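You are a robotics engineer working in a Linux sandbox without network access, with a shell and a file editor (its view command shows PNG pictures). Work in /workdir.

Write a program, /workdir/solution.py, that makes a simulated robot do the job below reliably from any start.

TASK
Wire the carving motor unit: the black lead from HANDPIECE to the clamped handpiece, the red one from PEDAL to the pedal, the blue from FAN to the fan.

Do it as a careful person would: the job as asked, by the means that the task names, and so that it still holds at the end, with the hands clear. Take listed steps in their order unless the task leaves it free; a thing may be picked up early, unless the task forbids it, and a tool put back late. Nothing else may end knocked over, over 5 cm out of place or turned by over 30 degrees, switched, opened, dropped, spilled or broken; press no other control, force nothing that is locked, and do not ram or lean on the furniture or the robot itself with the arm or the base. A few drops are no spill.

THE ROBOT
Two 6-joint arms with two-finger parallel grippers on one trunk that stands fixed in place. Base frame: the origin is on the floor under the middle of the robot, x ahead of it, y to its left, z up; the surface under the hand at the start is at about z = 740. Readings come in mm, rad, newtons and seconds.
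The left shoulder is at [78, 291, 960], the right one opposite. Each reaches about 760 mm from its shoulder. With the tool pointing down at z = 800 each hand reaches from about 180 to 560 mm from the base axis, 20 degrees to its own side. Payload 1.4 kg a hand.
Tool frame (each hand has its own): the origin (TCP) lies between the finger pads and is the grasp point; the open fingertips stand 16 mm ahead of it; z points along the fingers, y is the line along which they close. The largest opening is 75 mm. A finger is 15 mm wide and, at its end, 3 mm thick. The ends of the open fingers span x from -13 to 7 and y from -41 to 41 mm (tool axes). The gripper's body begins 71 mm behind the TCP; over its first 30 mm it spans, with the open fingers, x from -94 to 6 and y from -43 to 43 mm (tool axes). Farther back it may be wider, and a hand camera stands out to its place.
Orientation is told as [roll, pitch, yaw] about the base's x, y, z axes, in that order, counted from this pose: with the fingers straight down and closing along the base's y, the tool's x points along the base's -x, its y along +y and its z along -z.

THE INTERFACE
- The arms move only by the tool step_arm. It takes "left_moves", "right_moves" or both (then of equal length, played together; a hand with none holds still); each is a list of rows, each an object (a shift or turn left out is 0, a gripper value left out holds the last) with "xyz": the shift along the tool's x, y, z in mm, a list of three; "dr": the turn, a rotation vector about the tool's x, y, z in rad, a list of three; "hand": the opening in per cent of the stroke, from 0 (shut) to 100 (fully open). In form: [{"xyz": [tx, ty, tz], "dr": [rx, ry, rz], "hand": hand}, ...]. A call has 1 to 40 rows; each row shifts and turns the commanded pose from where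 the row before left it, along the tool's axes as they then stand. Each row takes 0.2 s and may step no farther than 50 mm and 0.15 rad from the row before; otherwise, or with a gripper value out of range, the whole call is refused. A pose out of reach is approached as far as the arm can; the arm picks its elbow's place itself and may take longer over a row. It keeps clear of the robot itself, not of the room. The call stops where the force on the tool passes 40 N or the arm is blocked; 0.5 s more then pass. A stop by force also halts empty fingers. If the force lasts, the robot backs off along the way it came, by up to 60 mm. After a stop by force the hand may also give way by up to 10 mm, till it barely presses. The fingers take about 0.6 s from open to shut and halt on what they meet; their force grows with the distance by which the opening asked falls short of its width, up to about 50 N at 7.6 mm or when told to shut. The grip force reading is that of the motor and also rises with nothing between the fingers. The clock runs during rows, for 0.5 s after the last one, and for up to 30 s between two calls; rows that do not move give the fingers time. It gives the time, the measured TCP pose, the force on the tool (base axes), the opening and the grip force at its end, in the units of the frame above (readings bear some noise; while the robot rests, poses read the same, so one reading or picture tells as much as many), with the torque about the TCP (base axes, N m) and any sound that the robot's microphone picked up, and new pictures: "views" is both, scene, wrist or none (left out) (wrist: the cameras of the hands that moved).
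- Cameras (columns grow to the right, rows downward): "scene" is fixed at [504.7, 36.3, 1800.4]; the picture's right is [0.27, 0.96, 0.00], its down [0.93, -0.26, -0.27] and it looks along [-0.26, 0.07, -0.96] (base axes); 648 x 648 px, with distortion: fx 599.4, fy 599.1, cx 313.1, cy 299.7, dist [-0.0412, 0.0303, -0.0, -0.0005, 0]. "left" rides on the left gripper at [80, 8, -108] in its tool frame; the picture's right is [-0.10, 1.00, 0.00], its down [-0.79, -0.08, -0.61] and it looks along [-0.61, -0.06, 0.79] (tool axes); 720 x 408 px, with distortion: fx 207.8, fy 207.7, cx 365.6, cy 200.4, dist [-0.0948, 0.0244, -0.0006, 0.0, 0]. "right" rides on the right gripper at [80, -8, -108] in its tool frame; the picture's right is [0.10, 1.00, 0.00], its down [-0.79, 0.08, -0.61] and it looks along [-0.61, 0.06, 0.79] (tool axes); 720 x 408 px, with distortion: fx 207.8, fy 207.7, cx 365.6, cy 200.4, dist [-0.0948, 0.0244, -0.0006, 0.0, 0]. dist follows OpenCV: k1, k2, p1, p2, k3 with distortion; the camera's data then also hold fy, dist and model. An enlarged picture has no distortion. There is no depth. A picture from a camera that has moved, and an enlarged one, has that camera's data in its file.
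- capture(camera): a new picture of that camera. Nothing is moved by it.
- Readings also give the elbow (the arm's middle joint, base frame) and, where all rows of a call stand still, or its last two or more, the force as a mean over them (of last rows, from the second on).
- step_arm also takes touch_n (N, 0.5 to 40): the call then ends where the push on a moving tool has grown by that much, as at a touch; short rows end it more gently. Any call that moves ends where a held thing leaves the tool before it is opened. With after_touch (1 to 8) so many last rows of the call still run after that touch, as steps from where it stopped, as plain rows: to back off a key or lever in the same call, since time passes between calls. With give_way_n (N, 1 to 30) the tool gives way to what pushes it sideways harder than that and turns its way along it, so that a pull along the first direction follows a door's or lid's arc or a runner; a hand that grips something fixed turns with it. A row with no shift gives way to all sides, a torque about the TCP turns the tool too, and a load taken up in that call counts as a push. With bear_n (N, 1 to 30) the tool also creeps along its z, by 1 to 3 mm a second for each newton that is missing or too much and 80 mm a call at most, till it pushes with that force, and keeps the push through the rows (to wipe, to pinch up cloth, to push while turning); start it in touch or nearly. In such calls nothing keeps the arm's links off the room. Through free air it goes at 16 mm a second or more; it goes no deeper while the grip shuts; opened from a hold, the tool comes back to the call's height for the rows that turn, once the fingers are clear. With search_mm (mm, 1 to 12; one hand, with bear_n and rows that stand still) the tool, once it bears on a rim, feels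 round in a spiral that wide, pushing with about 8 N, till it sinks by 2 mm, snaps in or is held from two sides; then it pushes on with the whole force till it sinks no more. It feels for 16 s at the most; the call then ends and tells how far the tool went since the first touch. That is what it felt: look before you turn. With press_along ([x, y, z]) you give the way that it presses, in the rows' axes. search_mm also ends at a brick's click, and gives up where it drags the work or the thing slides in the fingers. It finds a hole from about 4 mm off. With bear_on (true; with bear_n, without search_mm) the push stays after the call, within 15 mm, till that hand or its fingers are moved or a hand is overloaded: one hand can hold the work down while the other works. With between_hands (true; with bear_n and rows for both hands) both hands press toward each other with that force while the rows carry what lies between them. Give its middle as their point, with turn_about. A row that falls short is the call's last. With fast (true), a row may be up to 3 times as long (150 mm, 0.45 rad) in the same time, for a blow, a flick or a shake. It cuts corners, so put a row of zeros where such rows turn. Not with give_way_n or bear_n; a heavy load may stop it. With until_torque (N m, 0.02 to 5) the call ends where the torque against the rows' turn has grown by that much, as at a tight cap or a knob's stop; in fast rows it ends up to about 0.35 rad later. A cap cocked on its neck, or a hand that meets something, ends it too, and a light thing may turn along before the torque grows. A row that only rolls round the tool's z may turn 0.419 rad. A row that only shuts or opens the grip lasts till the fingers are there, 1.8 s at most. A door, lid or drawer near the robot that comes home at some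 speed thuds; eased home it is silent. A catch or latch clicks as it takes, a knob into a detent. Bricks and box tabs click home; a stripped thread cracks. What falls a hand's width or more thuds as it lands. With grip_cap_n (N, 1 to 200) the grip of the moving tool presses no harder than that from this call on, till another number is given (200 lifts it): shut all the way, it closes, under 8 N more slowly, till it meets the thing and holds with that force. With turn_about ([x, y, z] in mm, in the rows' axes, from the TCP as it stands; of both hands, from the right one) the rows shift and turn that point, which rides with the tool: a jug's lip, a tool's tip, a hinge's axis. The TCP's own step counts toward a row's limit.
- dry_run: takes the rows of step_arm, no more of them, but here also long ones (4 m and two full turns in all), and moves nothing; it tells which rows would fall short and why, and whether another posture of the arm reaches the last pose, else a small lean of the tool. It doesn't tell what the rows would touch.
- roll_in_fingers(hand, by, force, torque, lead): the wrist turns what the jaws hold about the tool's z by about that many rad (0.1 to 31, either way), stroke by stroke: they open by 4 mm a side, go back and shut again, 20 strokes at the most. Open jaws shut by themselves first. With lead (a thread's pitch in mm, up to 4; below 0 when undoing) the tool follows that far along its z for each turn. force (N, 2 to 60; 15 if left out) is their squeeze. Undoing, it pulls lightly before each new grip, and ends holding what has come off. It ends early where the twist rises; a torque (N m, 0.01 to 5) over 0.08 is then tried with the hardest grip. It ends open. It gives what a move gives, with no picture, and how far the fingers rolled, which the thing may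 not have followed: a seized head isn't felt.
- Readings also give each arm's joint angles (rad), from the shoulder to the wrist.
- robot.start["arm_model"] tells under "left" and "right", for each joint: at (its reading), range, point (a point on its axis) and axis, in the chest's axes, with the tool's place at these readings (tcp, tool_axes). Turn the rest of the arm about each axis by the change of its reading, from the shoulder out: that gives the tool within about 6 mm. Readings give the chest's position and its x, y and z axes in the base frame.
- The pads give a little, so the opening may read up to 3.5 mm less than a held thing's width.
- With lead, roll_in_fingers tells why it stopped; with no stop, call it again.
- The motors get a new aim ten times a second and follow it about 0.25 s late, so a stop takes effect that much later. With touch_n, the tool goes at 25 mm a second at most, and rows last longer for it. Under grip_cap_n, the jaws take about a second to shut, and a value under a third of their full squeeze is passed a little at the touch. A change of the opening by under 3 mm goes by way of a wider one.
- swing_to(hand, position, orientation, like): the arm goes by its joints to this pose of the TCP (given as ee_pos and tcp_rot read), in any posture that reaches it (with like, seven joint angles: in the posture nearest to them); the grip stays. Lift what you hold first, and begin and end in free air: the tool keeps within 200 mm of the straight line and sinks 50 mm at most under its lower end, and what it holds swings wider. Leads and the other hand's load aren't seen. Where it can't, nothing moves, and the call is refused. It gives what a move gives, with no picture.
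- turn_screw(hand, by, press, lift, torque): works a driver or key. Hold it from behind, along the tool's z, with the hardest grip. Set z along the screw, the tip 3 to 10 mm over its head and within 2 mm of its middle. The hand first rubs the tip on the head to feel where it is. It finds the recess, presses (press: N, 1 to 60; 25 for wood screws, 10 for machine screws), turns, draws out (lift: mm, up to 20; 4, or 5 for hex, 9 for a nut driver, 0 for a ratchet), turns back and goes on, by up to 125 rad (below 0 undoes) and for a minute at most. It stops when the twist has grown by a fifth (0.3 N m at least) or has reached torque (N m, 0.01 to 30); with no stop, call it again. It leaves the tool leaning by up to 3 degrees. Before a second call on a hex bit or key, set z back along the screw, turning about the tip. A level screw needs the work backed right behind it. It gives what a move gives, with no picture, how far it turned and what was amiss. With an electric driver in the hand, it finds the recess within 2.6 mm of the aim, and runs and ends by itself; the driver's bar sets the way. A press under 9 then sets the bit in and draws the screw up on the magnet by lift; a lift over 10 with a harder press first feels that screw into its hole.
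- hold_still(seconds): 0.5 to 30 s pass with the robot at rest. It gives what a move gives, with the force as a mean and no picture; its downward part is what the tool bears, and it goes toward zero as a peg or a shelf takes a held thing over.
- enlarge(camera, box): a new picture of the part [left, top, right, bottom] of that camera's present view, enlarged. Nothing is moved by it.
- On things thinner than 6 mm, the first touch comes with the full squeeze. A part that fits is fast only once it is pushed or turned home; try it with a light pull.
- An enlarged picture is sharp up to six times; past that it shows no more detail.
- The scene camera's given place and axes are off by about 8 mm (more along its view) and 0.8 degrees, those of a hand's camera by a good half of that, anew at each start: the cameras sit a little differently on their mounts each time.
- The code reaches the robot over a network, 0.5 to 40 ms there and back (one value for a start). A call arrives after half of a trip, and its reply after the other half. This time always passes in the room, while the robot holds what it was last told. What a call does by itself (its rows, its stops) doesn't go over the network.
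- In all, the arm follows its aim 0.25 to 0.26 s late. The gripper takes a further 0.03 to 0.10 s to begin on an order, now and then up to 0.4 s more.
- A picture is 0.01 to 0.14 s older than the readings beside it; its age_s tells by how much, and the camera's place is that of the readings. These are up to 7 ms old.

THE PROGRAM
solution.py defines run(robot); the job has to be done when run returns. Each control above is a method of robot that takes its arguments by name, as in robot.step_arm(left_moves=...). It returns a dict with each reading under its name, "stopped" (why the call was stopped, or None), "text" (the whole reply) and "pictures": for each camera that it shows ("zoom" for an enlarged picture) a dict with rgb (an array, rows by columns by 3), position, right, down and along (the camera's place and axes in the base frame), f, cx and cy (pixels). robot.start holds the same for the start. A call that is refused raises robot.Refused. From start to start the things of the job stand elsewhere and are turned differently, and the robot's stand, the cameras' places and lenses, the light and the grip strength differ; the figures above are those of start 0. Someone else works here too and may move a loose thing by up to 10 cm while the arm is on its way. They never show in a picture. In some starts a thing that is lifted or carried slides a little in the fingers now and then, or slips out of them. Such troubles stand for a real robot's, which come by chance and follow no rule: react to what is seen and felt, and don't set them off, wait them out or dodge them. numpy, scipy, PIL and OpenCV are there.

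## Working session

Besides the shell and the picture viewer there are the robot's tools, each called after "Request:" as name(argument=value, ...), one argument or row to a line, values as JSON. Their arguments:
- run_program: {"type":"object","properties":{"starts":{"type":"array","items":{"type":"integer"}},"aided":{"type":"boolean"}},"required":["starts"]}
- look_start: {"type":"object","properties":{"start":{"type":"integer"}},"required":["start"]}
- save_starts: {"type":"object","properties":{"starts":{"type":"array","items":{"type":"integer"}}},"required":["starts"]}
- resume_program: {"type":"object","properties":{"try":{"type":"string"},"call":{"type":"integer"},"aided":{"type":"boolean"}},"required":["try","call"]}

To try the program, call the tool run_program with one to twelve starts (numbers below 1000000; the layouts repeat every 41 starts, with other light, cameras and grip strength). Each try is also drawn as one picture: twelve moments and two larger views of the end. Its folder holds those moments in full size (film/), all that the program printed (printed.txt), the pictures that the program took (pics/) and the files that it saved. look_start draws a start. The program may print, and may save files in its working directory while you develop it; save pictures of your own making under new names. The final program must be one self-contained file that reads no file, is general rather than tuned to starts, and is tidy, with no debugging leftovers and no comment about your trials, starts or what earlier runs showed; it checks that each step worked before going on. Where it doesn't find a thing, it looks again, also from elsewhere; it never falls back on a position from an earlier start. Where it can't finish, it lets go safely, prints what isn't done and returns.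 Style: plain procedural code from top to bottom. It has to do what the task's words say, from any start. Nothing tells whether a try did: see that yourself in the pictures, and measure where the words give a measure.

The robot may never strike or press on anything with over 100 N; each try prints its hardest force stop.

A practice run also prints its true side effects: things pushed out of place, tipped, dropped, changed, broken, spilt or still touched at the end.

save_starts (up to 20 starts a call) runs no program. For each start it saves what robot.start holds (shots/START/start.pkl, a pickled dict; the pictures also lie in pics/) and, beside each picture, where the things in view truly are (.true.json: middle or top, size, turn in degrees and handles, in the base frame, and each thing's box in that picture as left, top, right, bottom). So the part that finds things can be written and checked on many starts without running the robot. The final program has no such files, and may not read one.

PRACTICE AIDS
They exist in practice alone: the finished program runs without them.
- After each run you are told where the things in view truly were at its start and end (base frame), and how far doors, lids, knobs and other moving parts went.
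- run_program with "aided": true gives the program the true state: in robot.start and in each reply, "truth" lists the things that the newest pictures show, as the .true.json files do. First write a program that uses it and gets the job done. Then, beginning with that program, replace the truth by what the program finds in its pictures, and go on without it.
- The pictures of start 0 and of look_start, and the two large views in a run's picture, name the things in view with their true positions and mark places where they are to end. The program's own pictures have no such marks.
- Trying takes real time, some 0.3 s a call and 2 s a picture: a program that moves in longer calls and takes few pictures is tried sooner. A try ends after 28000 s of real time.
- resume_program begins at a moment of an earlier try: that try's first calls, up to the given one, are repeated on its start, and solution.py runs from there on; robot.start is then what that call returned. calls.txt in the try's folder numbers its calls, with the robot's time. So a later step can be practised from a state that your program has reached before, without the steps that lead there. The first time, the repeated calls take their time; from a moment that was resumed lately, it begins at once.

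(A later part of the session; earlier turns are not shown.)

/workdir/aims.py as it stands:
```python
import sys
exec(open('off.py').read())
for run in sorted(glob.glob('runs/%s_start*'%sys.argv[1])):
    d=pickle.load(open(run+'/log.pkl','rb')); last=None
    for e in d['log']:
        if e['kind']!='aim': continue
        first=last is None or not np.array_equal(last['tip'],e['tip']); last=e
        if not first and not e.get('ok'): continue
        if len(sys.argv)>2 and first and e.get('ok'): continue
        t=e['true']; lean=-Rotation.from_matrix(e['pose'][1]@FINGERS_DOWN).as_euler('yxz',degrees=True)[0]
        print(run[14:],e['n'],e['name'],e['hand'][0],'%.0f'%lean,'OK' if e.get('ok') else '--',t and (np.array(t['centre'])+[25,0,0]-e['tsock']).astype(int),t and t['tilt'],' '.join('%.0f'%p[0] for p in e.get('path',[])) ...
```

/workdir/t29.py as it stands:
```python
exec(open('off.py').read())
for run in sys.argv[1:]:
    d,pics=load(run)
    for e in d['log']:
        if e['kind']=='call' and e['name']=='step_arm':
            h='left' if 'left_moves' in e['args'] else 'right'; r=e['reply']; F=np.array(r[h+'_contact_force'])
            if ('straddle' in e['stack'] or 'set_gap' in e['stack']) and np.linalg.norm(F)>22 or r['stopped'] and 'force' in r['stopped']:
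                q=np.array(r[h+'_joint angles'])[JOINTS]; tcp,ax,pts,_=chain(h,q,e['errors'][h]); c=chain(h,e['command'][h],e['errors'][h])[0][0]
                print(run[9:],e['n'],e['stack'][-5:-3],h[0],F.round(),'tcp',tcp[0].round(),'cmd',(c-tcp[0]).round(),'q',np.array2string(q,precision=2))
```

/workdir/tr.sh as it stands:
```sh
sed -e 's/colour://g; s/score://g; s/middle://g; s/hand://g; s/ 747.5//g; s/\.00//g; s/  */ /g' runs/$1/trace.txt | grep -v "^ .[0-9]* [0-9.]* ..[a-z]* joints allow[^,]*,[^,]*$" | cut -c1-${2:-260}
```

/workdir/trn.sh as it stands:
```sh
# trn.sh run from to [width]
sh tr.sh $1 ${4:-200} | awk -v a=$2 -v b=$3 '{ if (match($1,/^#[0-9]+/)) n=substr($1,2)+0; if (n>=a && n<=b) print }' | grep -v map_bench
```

Request:
run_program(
  starts=[58,60,2,3,5,6,7,12],
  aided=true,
)

```text
start 58: the program ran to its end; ended at 660 s after 389 calls; force stops 3, the hardest at 40 N; side effects: none; picture: runs/018_start58/film.png
truly, at the start (base frame, mm): red lead middle [327.0, -102.0, 743.0]; red plug middle [376.0, 122.0, 747.0], turned 85.0 degrees; red plug middle [271.0, -325.0, 747.0], turned 77.0 degrees; blue lead middle [301.0, 219.0, 743.0]; blue plug middle [333.0, 447.0, 747.0], turned 77.0 degrees; blue plug middle [266.0, -8.0, 747.0], turned -124.0 degrees; black lead middle [323.0, -31.0, 744.0]; black plug middle [279.0, 195.0, 748.0], turned -79.0 degrees; black plug middle [358.0, -258.0, 747.0], turned -60.0 degrees; clamped handpiece middle [454.0, -100.0, 772.0], turned -90.0 degrees; carving motor unit middle [471.0, 110.0, 800.0], turned -90.0 degrees; speed pedal middle [466.0, -240.0, 765.0], turned -90.0 degrees; dust fan middle [479.0, 370.0, 837.0], turned -90.0 degrees
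truly, at the end (base frame, mm): red lead middle [287.0, -106.0, 753.0]; red plug middle [394.0, 32.0, 779.0], turned 23.0 degrees; red plug middle [384.0, -240.0, 763.0], turned 177.0 degrees; blue lead middle [282.0, 263.0, 753.0]; blue plug middle [408.0, 335.0, 771.0], turned -25.0 degrees; blue plug middle [393.0, 188.0, 778.0], turned 180.0 degrees; black lead middle [268.0, -3.0, 759.0]; black plug middle [394.0, 110.0, 780.0], turned -3.0 degrees; black plug middle [361.0, -100.0, 785.0], turned 161.0 degrees; dust fan middle [479.0, 370.0, 837.0], turned -90.0 degrees; gold ball burr middle [275.0, 595.0, 770.0], turned -90.0 degrees; blue taper burr middle [275.0, 635.0, 771.0], turned -90.0 degrees; pierced panel middle [310.0, -650.0, 794.0], turned 0.0 degrees; burr block middle [275.0, 635.0, 750.0], turned -90.0 degrees; pierced panel middle [310.0, -680.0, 794.0], turned 0.0 degrees; collet spindle middle [275.0, 675.0, 789.0], turned -90.0 degrees
t=660 maps 14 presses [1, 1, 1, 1, 2, 1]
real 829 s, cpu 47 s, pics 89

start 60: the program ran to its end; ended at 580 s after 339 calls; force stops 3, the hardest at 40 N; side effects: none; picture: runs/018_start60/film.png
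truly, at the start (base frame, mm): red lead middle [354.0, 11.0, 744.0]; red plug middle [322.0, 238.0, 747.0], turned -83.0 degrees; red plug middle [372.0, -219.0, 747.0], turned 53.0 degrees; blue lead middle [346.0, 125.0, 743.0]; blue plug middle [387.0, 350.0, 747.0], turned 99.0 degrees; blue plug middle [304.0, -101.0, 747.0], turned -138.0 degrees; black lead middle [275.0, -5.0, 743.0]; black plug middle [290.0, 224.0, 747.0], turned 90.0 degrees; black plug middle [259.0, -234.0, 747.0], turned 59.0 degrees; clamped handpiece middle [454.0, -100.0, 772.0], turned -90.0 degrees; carving motor unit middle [471.0, 110.0, 800.0], turned -90.0 degrees; speed pedal middle [466.0, -240.0, 765.0], turned -90.0 degrees; dust fan middle [479.0, 370.0, 837.0], turned -90.0 degrees
truly, at the end (base frame, mm): red lead middle [287.0, -106.0, 753.0]; red plug middle [394.0, 32.0, 780.0], turned -30.0 degrees; red plug middle [383.0, -241.0, 762.0], turned 178.0 degrees; blue lead middle [282.0, 270.0, 758.0]; blue plug middle [408.0, 335.0, 771.0], turned -16.0 degrees; blue plug middle [392.0, 188.0, 779.0], turned -91.0 degrees; black lead middle [265.0, 4.0, 757.0]; black plug middle [393.0, 110.0, 779.0], turned 10.0 degrees; black plug middle [361.0, -100.0, 785.0], turned 170.0 degrees; dust fan middle [480.0, 370.0, 837.0], turned -90.0 degrees; gold ball burr middle [275.0, 595.0, 770.0], turned -90.0 degrees; pierced panel middle [310.0, -650.0, 794.0], turned 0.0 degrees; burr block middle [275.0, 635.0, 750.0], turned -90.0 degrees; pierced panel middle [310.0, -680.0, 794.0], turned 0.0 degrees; speed pedal middle [467.0, -240.0, 765.0], turned -90.0 degrees; lantern post middle [193.0, -700.0, 810.0], turned 0.0 degrees
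t=580 maps 9 presses [1, 1, 1, 1, 1, 2]
real 805 s, cpu 37 s, pics 75

start 2: the program ran to its end; ended at 554 s after 322 calls; force stops 1, the hardest at 40 N; side effects: none; picture: runs/018_start2/film.png
truly, at the start (base frame, mm): red lead middle [356.0, 53.0, 743.0]; red plug middle [392.0, 277.0, 747.0], turned -79.0 degrees; red plug middle [332.0, -170.0, 747.0], turned -110.0 degrees; blue lead middle [429.0, 185.0, 743.0]; blue plug middle [437.0, 415.0, 747.0], turned 101.0 degrees; blue plug middle [422.0, -45.0, 747.0], turned 116.0 degrees; black lead middle [350.0, 136.0, 744.0]; black plug middle [381.0, 359.0, 747.0], turned -100.0 degrees; black plug middle [377.0, -81.0, 747.0], turned -62.0 degrees; carving motor unit middle [571.0, 160.0, 800.0], turned -90.0 degrees; clamped handpiece middle [554.0, -50.0, 772.0], turned -90.0 degrees; speed pedal middle [566.0, -190.0, 765.0], turned -90.0 degrees; dust fan middle [579.0, 420.0, 837.0], turned -90.0 degrees
truly, at the end (base frame, mm): red lead middle [386.0, -56.0, 756.0]; red plug middle [493.0, 82.0, 779.0], turned 11.0 degrees; red plug middle [484.0, -190.0, 763.0], turned 163.0 degrees; blue lead middle [382.0, 317.0, 756.0]; blue plug middle [509.0, 384.0, 771.0], turned -35.0 degrees; blue plug middle [493.0, 238.0, 778.0], turned -90.0 degrees; black lead middle [366.0, 56.0, 755.0]; black plug middle [493.0, 159.0, 779.0], turned 2.0 degrees; black plug middle [460.0, -51.0, 784.0], turned 151.0 degrees; lantern post middle [293.0, -650.0, 810.0], turned 0.0 degrees; lantern post middle [247.0, -650.0, 810.0], turned 0.0 degrees; pierced panel middle [410.0, -600.0, 794.0], turned 0.0 degrees; pierced panel middle [410.0, -630.0, 794.0], turned 0.0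 degrees; gold ball burr middle [375.0, 645.0, 770.0], turned -90.0 degrees; pierced panel middle [410.0, -660.0, 794.0], turned 0.0 degrees; dust fan middle [579.0, 420.0, 837.0], turned -90.0 degrees
t=554 maps 10 presses [1, 1, 1, 1, 1, 1]
real 736 s, cpu 36 s, pics 74

start 3: the program ran to its end; ended at 447 s after 270 calls; force stops 1, the hardest at 40 N; side effects: none; picture: runs/018_start3/film.png
truly, at the start (base frame, mm): red lead middle [411.0, -97.0, 743.0]; red plug middle [394.0, 132.0, 747.0], turned 89.0 degrees; red plug middle [432.0, -326.0, 747.0], turned 76.0 degrees; blue lead middle [363.0, 171.0, 743.0]; blue plug middle [360.0, 401.0, 747.0], turned 104.0 degrees; blue plug middle [367.0, -59.0, 747.0], turned 119.0 degrees; black lead middle [426.0, -20.0, 743.0]; black plug middle [395.0, 208.0, 747.0], turned 91.0 degrees; black plug middle [454.0, -248.0, 747.0], turned 88.0 degrees; gold ball burr middle [375.0, 595.0, 770.0], turned -90.0 degrees; ribbed lock ring middle [220.0, 600.0, 755.0], turned -90.0 degrees; blue taper burr middle [375.0, 635.0, 771.0], turned -90.0 degrees; burr block middle [375.0, 635.0, 750.0], turned -90.0 degrees; collet spindle middle [375.0, 675.0, 789.0], turned -90.0 degrees; nose tip middle [250.0, 675.0, 745.0], turned -90.0 degrees; drive coupling middle [150.0, 680.0, 750.0], turned -90.0 degrees
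truly, at the end (base frame, mm): red lead middle [387.0, -105.0, 752.0]; red plug middle [493.0, 32.0, 779.0], turned 3.0 degrees; red plug middle [484.0, -240.0, 762.0], turned 178.0 degrees; blue lead middle [382.0, 267.0, 758.0]; blue plug middle [509.0, 335.0, 772.0], turned -46.0 degrees; blue plug middle [494.0, 188.0, 780.0], turned -90.0 degrees; black lead middle [365.0, 6.0, 759.0]; black plug middle [494.0, 110.0, 780.0], turned -14.0 degrees; black plug middle [460.0, -100.0, 785.0], turned 113.0 degrees; gold ball burr middle [375.0, 595.0, 770.0], turned -90.0 degrees; blue taper burr middle [375.0, 635.0, 771.0], turned -90.0 degrees; lantern post middle [247.0, -700.0, 810.0], turned 0.0 degrees; lantern post middle [293.0, -700.0, 810.0], turned 0.0 degrees; pierced panel middle [410.0, -650.0, 794.0], turned 0.0 degrees; burr block middle [375.0, 635.0, 750.0], turned -90.0 degrees; collet spindle middle [375.0, 675.0, 789.0], turned -90.0 degrees
t=447 maps 8 presses [1, 1, 1, 1, 1, 1]
real 640 s, cpu 25 s, pics 64

start 5: the program ran to its end; ended at 777 s after 430 calls; force stops 1, the hardest at 40 N; side effects: none; picture: runs/018_start5/film.png
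truly, at the start (base frame, mm): red lead middle [378.0, -210.0, 743.0]; red plug middle [297.0, -6.0, 751.0], turned 168.0 degrees; red plug middle [398.0, -437.0, 747.0], turned 16.0 degrees; blue lead middle [340.0, 104.0, 743.0]; blue plug middle [310.0, 332.0, 747.0], turned 152.0 degrees; blue plug middle [360.0, -126.0, 748.0], turned -89.0 degrees; black lead middle [287.0, -55.0, 743.0]; black plug middle [279.0, 175.0, 747.0], turned -160.0 degrees; black plug middle [295.0, -284.0, 747.0], turned 75.0 degrees; carving motor unit middle [521.0, 10.0, 800.0], turned -90.0 degrees; clamped handpiece middle [504.0, -200.0, 772.0], turned -90.0 degrees; dust fan middle [529.0, 270.0, 837.0], turned -90.0 degrees; speed pedal middle [516.0, -340.0, 765.0], turned -90.0 degrees
truly, at the end (base frame, mm): red lead middle [361.0, -162.0, 754.0]; red plug middle [445.0, -68.0, 780.0], turned -69.0 degrees; red plug middle [433.0, -338.0, 763.0], turned 174.0 degrees; blue lead middle [317.0, 1.0, 744.0]; blue plug middle [445.0, 88.0, 780.0], turned -54.0 degrees; blue plug middle [228.0, -31.0, 612.0], turned -104.0 degrees; black lead middle [330.0, -79.0, 761.0]; black plug middle [444.0, 10.0, 780.0], turned -5.0 degrees; black plug middle [410.0, -199.0, 785.0], turned -154.0 degrees; gold ball burr middle [325.0, 495.0, 770.0], turned -90.0 degrees; blue taper burr middle [325.0, 535.0, 771.0], turned -90.0 degrees; collet spindle middle [325.0, 575.0, 789.0], turned -90.0 degrees; ribbed lock ring middle [170.0, 500.0, 755.0], turned -90.0 degrees; burr block middle [325.0, 535.0, 750.0], turned -90.0 degrees; dust fan middle [529.0, 270.0, 837.0], turned -90.0 degrees; speed pedal middle [517.0, -340.0, 765.0], turned -91.0 degrees
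Not done: no plug is in the socket fan
t=777 maps 19 presses [1, 1, 1, 1, 1, 0]
real 1207 s, cpu 56 s, pics 105

start 6: the program ran to its end; ended at 701 s after 401 calls; force stops 3, the hardest at 40 N; side effects: none; picture: runs/018_start6/film.png
truly, at the start (base frame, mm): red lead middle [390.0, -148.0, 743.0]; red plug middle [363.0, 81.0, 747.0], turned 113.0 degrees; red plug middle [417.0, -376.0, 747.0], turned 129.0 degrees; blue lead middle [345.0, 69.0, 743.0]; blue plug middle [290.0, 292.0, 747.0], turned 70.0 degrees; blue plug middle [413.0, -150.0, 748.0], turned -69.0 degrees; black lead middle [291.0, -137.0, 743.0]; black plug middle [298.0, 92.0, 747.0], turned 91.0 degrees; black plug middle [283.0, -367.0, 747.0], turned 35.0 degrees; clamped handpiece middle [504.0, -250.0, 772.0], turned -90.0 degrees; carving motor unit middle [521.0, -40.0, 800.0], turned -90.0 degrees; speed pedal middle [516.0, -390.0, 765.0], turned -90.0 degrees; dust fan middle [529.0, 220.0, 837.0], turned -90.0 degrees
truly, at the end (base frame, mm): red lead middle [337.0, -257.0, 753.0]; red plug middle [443.0, -118.0, 780.0], turned 9.0 degrees; red plug middle [434.0, -390.0, 763.0], turned -173.0 degrees; blue lead middle [340.0, 86.0, 753.0]; blue plug middle [459.0, 185.0, 771.0], turned -11.0 degrees; blue plug middle [443.0, 38.0, 780.0], turned -164.0 degrees; black lead middle [339.0, -96.0, 761.0]; black plug middle [443.0, -40.0, 780.0], turned -108.0 degrees; black plug middle [410.0, -249.0, 785.0], turned 180.0 degrees; gold ball burr middle [325.0, 445.0, 770.0], turned -90.0 degrees; blue taper burr middle [325.0, 485.0, 771.0], turned -90.0 degrees; collet spindle middle [325.0, 525.0, 789.0], turned -90.0 degrees;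 ribbed lock ring middle [170.0, 450.0, 755.0], turned -90.0 degrees; burr block middle [325.0, 485.0, 750.0], turned -90.0 degrees; drive coupling middle [100.0, 530.0, 750.0], turned -90.0 degrees; speed pedal middle [517.0, -390.0, 765.0], turned -90.0 degrees
t=701 maps 12 presses [1, 1, 1, 1, 1, 6]
real 1018 s, cpu 41 s, pics 90

start 7: the program ran to its end; ended at 493 s after 288 calls; force stops 0; side effects: none; picture: runs/018_start7/film.png
truly, at the start (base frame, mm): red lead middle [412.0, -106.0, 743.0]; red plug middle [417.0, 123.0, 747.0], turned 58.0 degrees; red plug middle [401.0, -336.0, 747.0], turned 82.0 degrees; blue lead middle [361.0, 164.0, 743.0]; blue plug middle [313.0, 388.0, 747.0], turned -69.0 degrees; blue plug middle [408.0, -61.0, 747.0], turned 109.0 degrees; black lead middle [328.0, 65.0, 743.0]; black plug middle [347.0, 294.0, 747.0], turned -86.0 degrees; black plug middle [310.0, -164.0, 747.0], turned 85.0 degrees; clamped handpiece middle [505.0, -150.0, 772.0], turned -90.0 degrees; carving motor unit middle [521.0, 60.0, 800.0], turned -90.0 degrees; speed pedal middle [517.0, -290.0, 765.0], turned -90.0 degrees; dust fan middle [529.0, 320.0, 837.0], turned -90.0 degrees
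truly, at the end (base frame, mm): red lead middle [337.0, -156.0, 752.0]; red plug middle [444.0, -18.0, 780.0], turned -47.0 degrees; red plug middle [434.0, -290.0, 762.0], turned 176.0 degrees; blue lead middle [332.0, 220.0, 758.0]; blue plug middle [459.0, 284.0, 771.0], turned -14.0 degrees; blue plug middle [444.0, 138.0, 780.0], turned -90.0 degrees; black lead middle [316.0, -42.0, 759.0]; black plug middle [444.0, 60.0, 780.0], turned 60.0 degrees; black plug middle [410.0, -149.0, 784.0], turned -140.0 degrees; gold ball burr middle [325.0, 545.0, 770.0], turned -90.0 degrees; blue taper burr middle [325.0, 585.0, 771.0], turned -90.0 degrees; ribbed lock ring middle [170.0, 550.0, 755.0], turned -90.0 degrees; burr block middle [325.0, 585.0, 750.0], turned -90.0 degrees; collet spindle middle [325.0, 625.0, 789.0], turned -90.0 degrees; dust fan middle [529.0, 320.0, 837.0], turned -90.0 degrees; speed pedal middle [518.0, -290.0, 765.0], turned -90.0 degrees
t=493 maps 8 presses [1, 1, 1, 1, 1, 1]
real 650 s, cpu 28 s, pics 66

start 12: the program ran to its end; ended at 533 s after 304 calls; force stops 1, the hardest at 40 N; side effects: none; picture: runs/018_start12/film.png
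truly, at the start (base frame, mm): red lead middle [477.0, -36.0, 743.0]; red plug middle [509.0, 192.0, 747.0], turned 60.0 degrees; red plug middle [440.0, -263.0, 747.0], turned -3.0 degrees; blue lead middle [481.0, 251.0, 743.0]; blue plug middle [531.0, 475.0, 747.0], turned 85.0 degrees; blue plug middle [419.0, 29.0, 748.0], turned -107.0 degrees; black lead middle [437.0, 74.0, 743.0]; black plug middle [418.0, 302.0, 747.0], turned -43.0 degrees; black plug middle [469.0, -153.0, 748.0], turned -76.0 degrees; lantern post middle [297.0, -650.0, 810.0], turned 0.0 degrees; lantern post middle [343.0, -650.0, 810.0], turned 0.0 degrees; pierced panel middle [460.0, -600.0, 794.0], turned 0.0 degrees; pierced panel middle [460.0, -630.0, 794.0], turned 0.0 degrees; pierced panel middle [460.0, -660.0, 794.0], turned 0.0 degrees; post block middle [320.0, -695.0, 752.0], turned -90.0 degrees; lantern post middle [343.0, -740.0, 810.0], turned 0.0 degrees
truly, at the end (base frame, mm): red lead middle [437.0, -55.0, 753.0]; red plug middle [544.0, 82.0, 779.0], turned 1.0 degrees; red plug middle [535.0, -189.0, 763.0], turned 114.0 degrees; blue lead middle [441.0, 285.0, 754.0]; blue plug middle [558.0, 385.0, 772.0], turned -18.0 degrees; blue plug middle [543.0, 238.0, 779.0], turned 151.0 degrees; black lead middle [435.0, 95.0, 761.0]; black plug middle [544.0, 160.0, 780.0], turned -15.0 degrees; black plug middle [510.0, -50.0, 785.0], turned 172.0 degrees; lantern post middle [297.0, -650.0, 810.0], turned 0.0 degrees; lantern post middle [343.0, -650.0, 810.0], turned 0.0 degrees; pierced panel middle [460.0, -600.0, 794.0], turned 0.0 degrees; ribbed lock ring middle [270.0, 650.0, 755.0], turned -90.0 degrees; gold ball burr middle [425.0, 645.0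, 770.0], turned -90.0 degrees; pierced panel middle [460.0, -630.0, 794.0], turned 0.0 degrees; pierced panel middle [460.0, -660.0, 794.0], turned 0.0 degrees
t=533 maps 10 presses [1, 1, 1, 1, 1, 1]
real 707 s, cpu 36 s, pics 75
```

```bash
cd /workdir && python maps.py 2 1 018.5:1-10 018.6:6-11; python aims.py 018 x | tr -s ' '; python t29.py 018_start58 018_start60 018_start2 018_start3 018_start6 018_start5 018_start12| tr -s ' '; grep -c blocked runs/018_*/trace.txt | tr '\n' ' '; grep -c pop runs/018_*/trace.txt | tr '\n' ' '
```

```text
58 360 FAN l 47 -- [-10 -1 1] 91 -8 5 4 [3. 7.]
58 367 FAN l 47 OK [-11 -1 4] 91 -4 -3 1 4 4 5 6 7 8 12 12 12 13 [2. 5.]
6 263 fan l 54 -- [-3 6 0] 92 
60 249 fan l 51 -- [-7 2 1] 95 -7 1 0 [2. 5.]
60 256 fan l 51 OK [-7 1 4] 95 -4 -3 0 1 2 3 4 5 11 14 10 9 9 [2. 6.]
58 261 ['lay_down', 'let_go'] l [-0. 0. 4.] tcp [274. 160. 760.] cmd [-2. -1. -8.] q [ 0.58 0.31 2.47 0.11 1.45 -0.41]
58 342 ['lay_down', 'let_go'] l [-1. -0. 4.] tcp [349. 277. 759.] cmd [-1. -2. -7.] q [ 0.15 0.3 2.58 -0.24 1.79 0.42]
58 349 ['move', 'follow'] l [-18. -1. 31.] tcp [332. 276. 756.] cmd [ 4. -2. -9.] q [ 0.27 0.33 2.86 -0.77 1.97 0.47]
58 350 ['straddle', 'follow'] l [-14. -2. 25.] tcp [348. 275. 757.] cmd [ 5. -0. -7.] q [ 0.25 0.35 2.81 -0.74 1.95 0.46]
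58 351 ['straddle', 'follow'] l [-12. -0. 21.] tcp [341. 275. 757.] cmd [ -2. -1. -10.] q [ 0.26 0.34 2.84 -0.77 1.97 0.47]
58 352 ['g', 'pick'] l [-1. -1. 2.] tcp [342. 275. 758.] cmd [ -2. 0. -10.] q [ 0.26 0.34 2.84 -0.78 1.97 0.47]
60 48 ['move', 'follow'] r [-1. -1. 3.] tcp [ 325. -179. 761.] cmd [ -2. 1. -18.] q [ 0.49 0.33 2.49 -0.07 1.77 0.5 ]
60 239 ['g', 'pick'] l [-2. -3. 4.] tcp [362. 314. 758.] cmd [-10. 2. -10.] q [ 0.28 0.43 2.55 -0.26 2.38 1.02]
60 308 ['move', 'follow'] l [-1. 3. 5.] tcp [242. 16. 759.] cmd [ 1. 2. -13.] q [ 0.87 0.41 2.56 -0.54 1.16 -0.51]
2 292 ['move', 'follow'] l [-11. 5. 20.] tcp [377. 205. 758.] cmd [ -2. -4. -12.] q [ 0.26 0.43 2.63 -0.65 1.48 -0.16]
2 293 ['straddle', 'follow'] l [-1. 1. 5.] tcp [384. 203. 759.] cmd [ 2. -7. -6.] q [ 0.26 0.44 2.6 -0.63 1.48 -0.16]
3 239 ['move', 'follow'] l [-10. 6. 20.] tcp [380. 183. 757.] cmd [ -6. -4. -10.] q [ 0.41 0.42 2.67 -0.72 1.65 0.05]
3 241 ['straddle', 'follow'] l [-1. 1. 2.] tcp [384. 182. 758.] cmd [ -8. -3. -11.] q [ 0.4 0.42 2.65 -0.69 1.65 0.05]
6 91 ['g', 'pick'] r [1. 1. 0.] tcp [298. 67. 759.] cmd [-4. 3. -9.] q [ 0.96 0.62 2.21 -0.47 1.38 -0.27]
6 204 ['straddle', 'follow'] r [-2. -1. 4.] tcp [ 372. -175. 758.] cmd [ -5. 2. -12.] q [ 0.43 0.41 2.67 -0.74 1.65 0. ]
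6 306 ['g', 'pick'] l [-0. 0. -0.] tcp [385. 215. 758.] cmd [ -6. -18. 5.] q [ 0.3 0.44 2.66 -0.72 1.66 0.05]
5 265 ['straddle', 'follow'] r [-3. -2. 3.] tcp [321. -26. 758.] cmd [ -3. -5. -13.] q [ 0.78 0.5 2.47 -0.62 1.49 -0.1 ]
12 276 ['straddle', 'follow'] l [-1. 2. 3.] tcp [430. 118. 758.] cmd [ -4. 1. -13.] q [ 0.35 0.58 2.26 -0.38 1.17 -0.47]
runs/018_start12/trace.txt:0 runs/018_start2/trace.txt:3 runs/018_start3/trace.txt:1 runs/018_start5/trace.txt:2 runs/018_start58/trace.txt:2 runs/018_start6/trace.txt:2 runs/018_start60/trace.txt:4 runs/018_start7/trace.txt:1 runs/018_start12/trace.txt:0 runs/018_start2/trace.txt:0 runs/018_start3/trace.txt:0 runs/018_start5/trace.txt:0 runs/018_start58/trace.txt:0 runs/018_start6/trace.txt:0 runs/018_start60/trace.txt:0 runs/018_start7/trace.txt:0 
```

View /workdir/tmp/m.png

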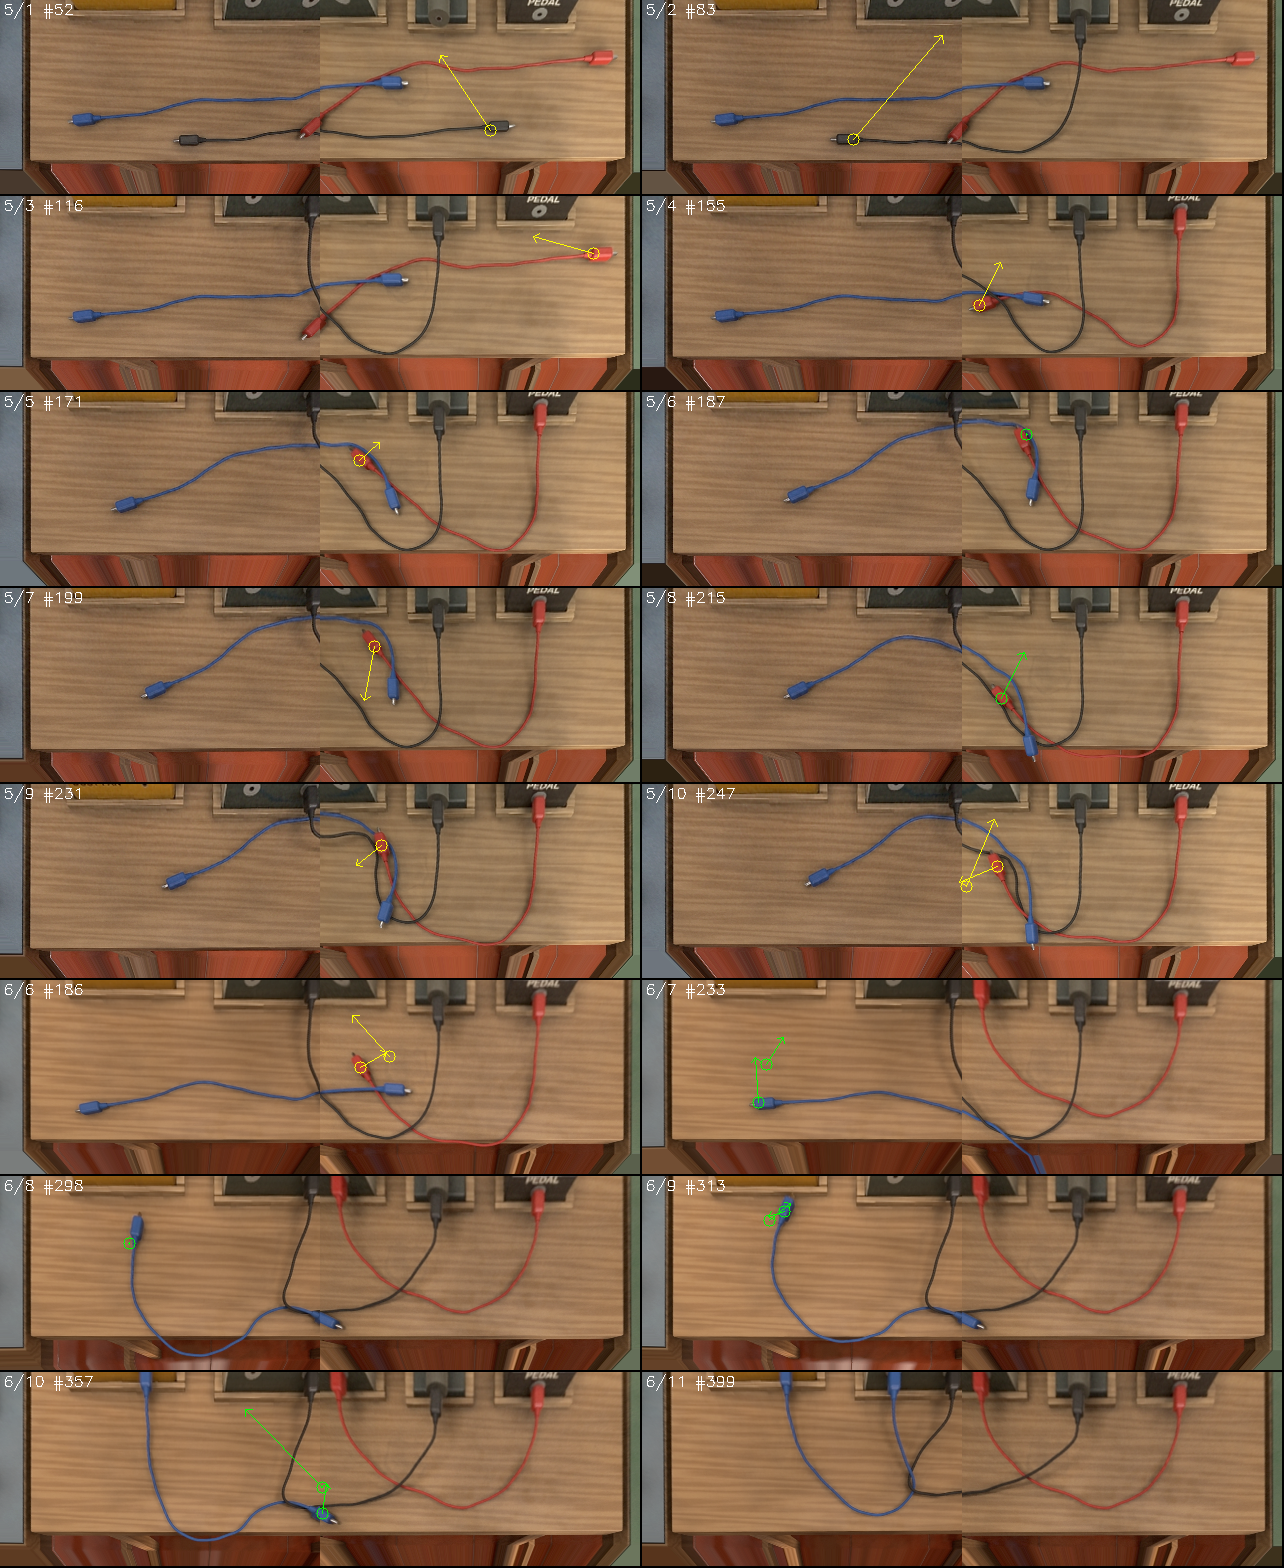

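```bash
cd /workdir && python maps.py 2 1 018.5:11-14 018.58:7-13 ; sh trn.sh 018_start5 325 430 170 | grep -v "pose\|true\|straddle" | head -30; sh trn.sh 018_start6 250 283 150 | grep -v true; grep -h blocked runs/018_*/trace.txt | cut -c1-70
```

```text
#325 t=569 next_socket() -> FAN
#328 t=576 look_near(right) -> {blue,0.93,[382.9 153.4],yaw:76.50}
#332 t=584 set_gap(right) -> 14
#333 t=586 pick() -> ([-2.9 0. 18.1], [-0.7 0. 0.7])
 grasp ['right', 44, 15, 0, 0, 0]
#335 t=596 draw_out(right, FAN) -> None
#339 t=600 sight_socket(right, FAN) -> [450.4 89. 781.8]
#341 t=607 line_up(right) -> 1.09
 #352 618.7 ['heard: snap']
#355 t=622 press_home(right) -> True
 path -0.7,-1,0 1.1,-1,0 3.8,-2,-1 4.4,-1,-0 5.6,0,-1 6.4,-1,-2 8.9,-2,-1 11.8,-3,-1 14.8,-4,-0 20.4,-5,1* 16.0,-0,-1 13.1,3,-2 15.2,0,-2
#356 t=625 set_gap(right) -> 28
#361 t=633 next_socket() -> fan
#365 t=637 next_socket() -> fan
#365 t=637 plan_haul(blue, fan) -> ({blue,cable:True,[348.5 -4.3],yaw:-119.47}, {left,lean:15,ahead:0,roll:0,flip:0,lift:0}, {blue,cable:True,[365.6 73.9],yaw:-119.47})
#368 t=646 look_near(left) -> {blue,cable:True,[343.6 -1.8],yaw:-114.25}
#371 t=652 set_gap(left) -> 1.80
#372 t=654 pick() -> ([-0.5 -0. 12.3], [-1. -0. 0.3])
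 grasp ['left', 15, 0, 0, 0, 0]
#375 t=660 set_gap(left) -> 28
#377 t=662 look_near(left) -> {blue,cable:True,[371.8 83.6],yaw:-32.75}
#381 t=669 next_socket() -> fan
#381 t=669 plan_haul(blue, fan) -> ({blue,cable:True,[289.3 -68.1],yaw:-168.01}, {left,lean:15,ahead:0,roll:0,flip:0,lift:0}, {blue,cable:True,[301.2 -19.5],yaw:-168.01})
#384 t=681 look_near(left) -> {blue,cable:True,[297.9 -71.1],yaw:-149.36}
#386 t=682 look_near(left) -> {blue,cable:True,[301.6 -73.5],yaw:-148.56}
#389 t=688 set_gap(left) -> 3.10
#390 t=690 pick() -> ([-1.6 -0. 12.5], [-1. -0. 0.3])
 grasp ['left', 15, 0, 0, 0, 0]
#393 t=696 set_gap(left) -> 27.60
#395 t=698 look_near(left) -> {blue,cable:True,[335.4 -30. ],yaw:-116.82}
#251 t=426 straddle() -> [365.4 235.3 746.2]
#252 t=428 set_gap(left) -> 14.20
 pose ([360.1 222.4 756.1], att[-52. 0. 67.]) tip z 0.6
#253 t=430 pick() -> ([-0.8 0. 17.1], [-0.6 -0. 0.8])
 grasp ['left', 48, 15, 0, 0, 0]
#255 t=438 draw_out(left, fan) -> None
 pose ([ 404.4 185.2 1035.6], att[-48. 3. -1.]) tip z 279.2
#259 t=443 sight_socket(left, fan) -> [476.3 187.2 772.4]
#263 t=456 line_up(left) -> 5.43
#269 t=470 line_up(left) -> 6.70
#275 t=484 line_up(left) -> 5.91
#281 t=498 line_up(left) -> 6.60
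   #161 272.6 ['stopped in row 3 (right hand): the arm was blocked; th
   #162 274.9 ['stopped in row 6 (right hand): the arm was blocked; th
   #164 278.3 ['heard: snap', 'stopped in row 4 (right hand): the arm 
   #141 233.1 ['heard: snap', 'stopped in row 3 (right hand): the arm 
   #143 241.2 ['stopped in row 3 (right hand): the arm was blocked; th
   #144 243.3 ['stopped in row 5 (right hand): the arm was blocked; th
   #157 256.8 ['heard: snap', 'stopped in row 3 (right hand): the arm 
   #378 642.4 ['heard: snap', 'stopped in row 3 (left hand): the arm w
   #76 129.9 ['heard: snap', 'stopped in row 3 (right hand): the arm w
   #145 242.9 ['heard: snap', 'stopped in row 3 (right hand): the arm 
   #168 280.4 ['stopped in row 3 (right hand): the arm was blocked; th
   #169 282.4 ['stopped in row 5 (right hand): the arm was blocked; th
   #170 284.7 ['stopped in row 6 (right hand): the arm was blocked; th
   #171 286.8 ['heard: snap', 'stopped in row 5 (right hand): the arm 
   #154 264.6 ['heard: snap', 'stopped in row 3 (right hand): the arm 
```

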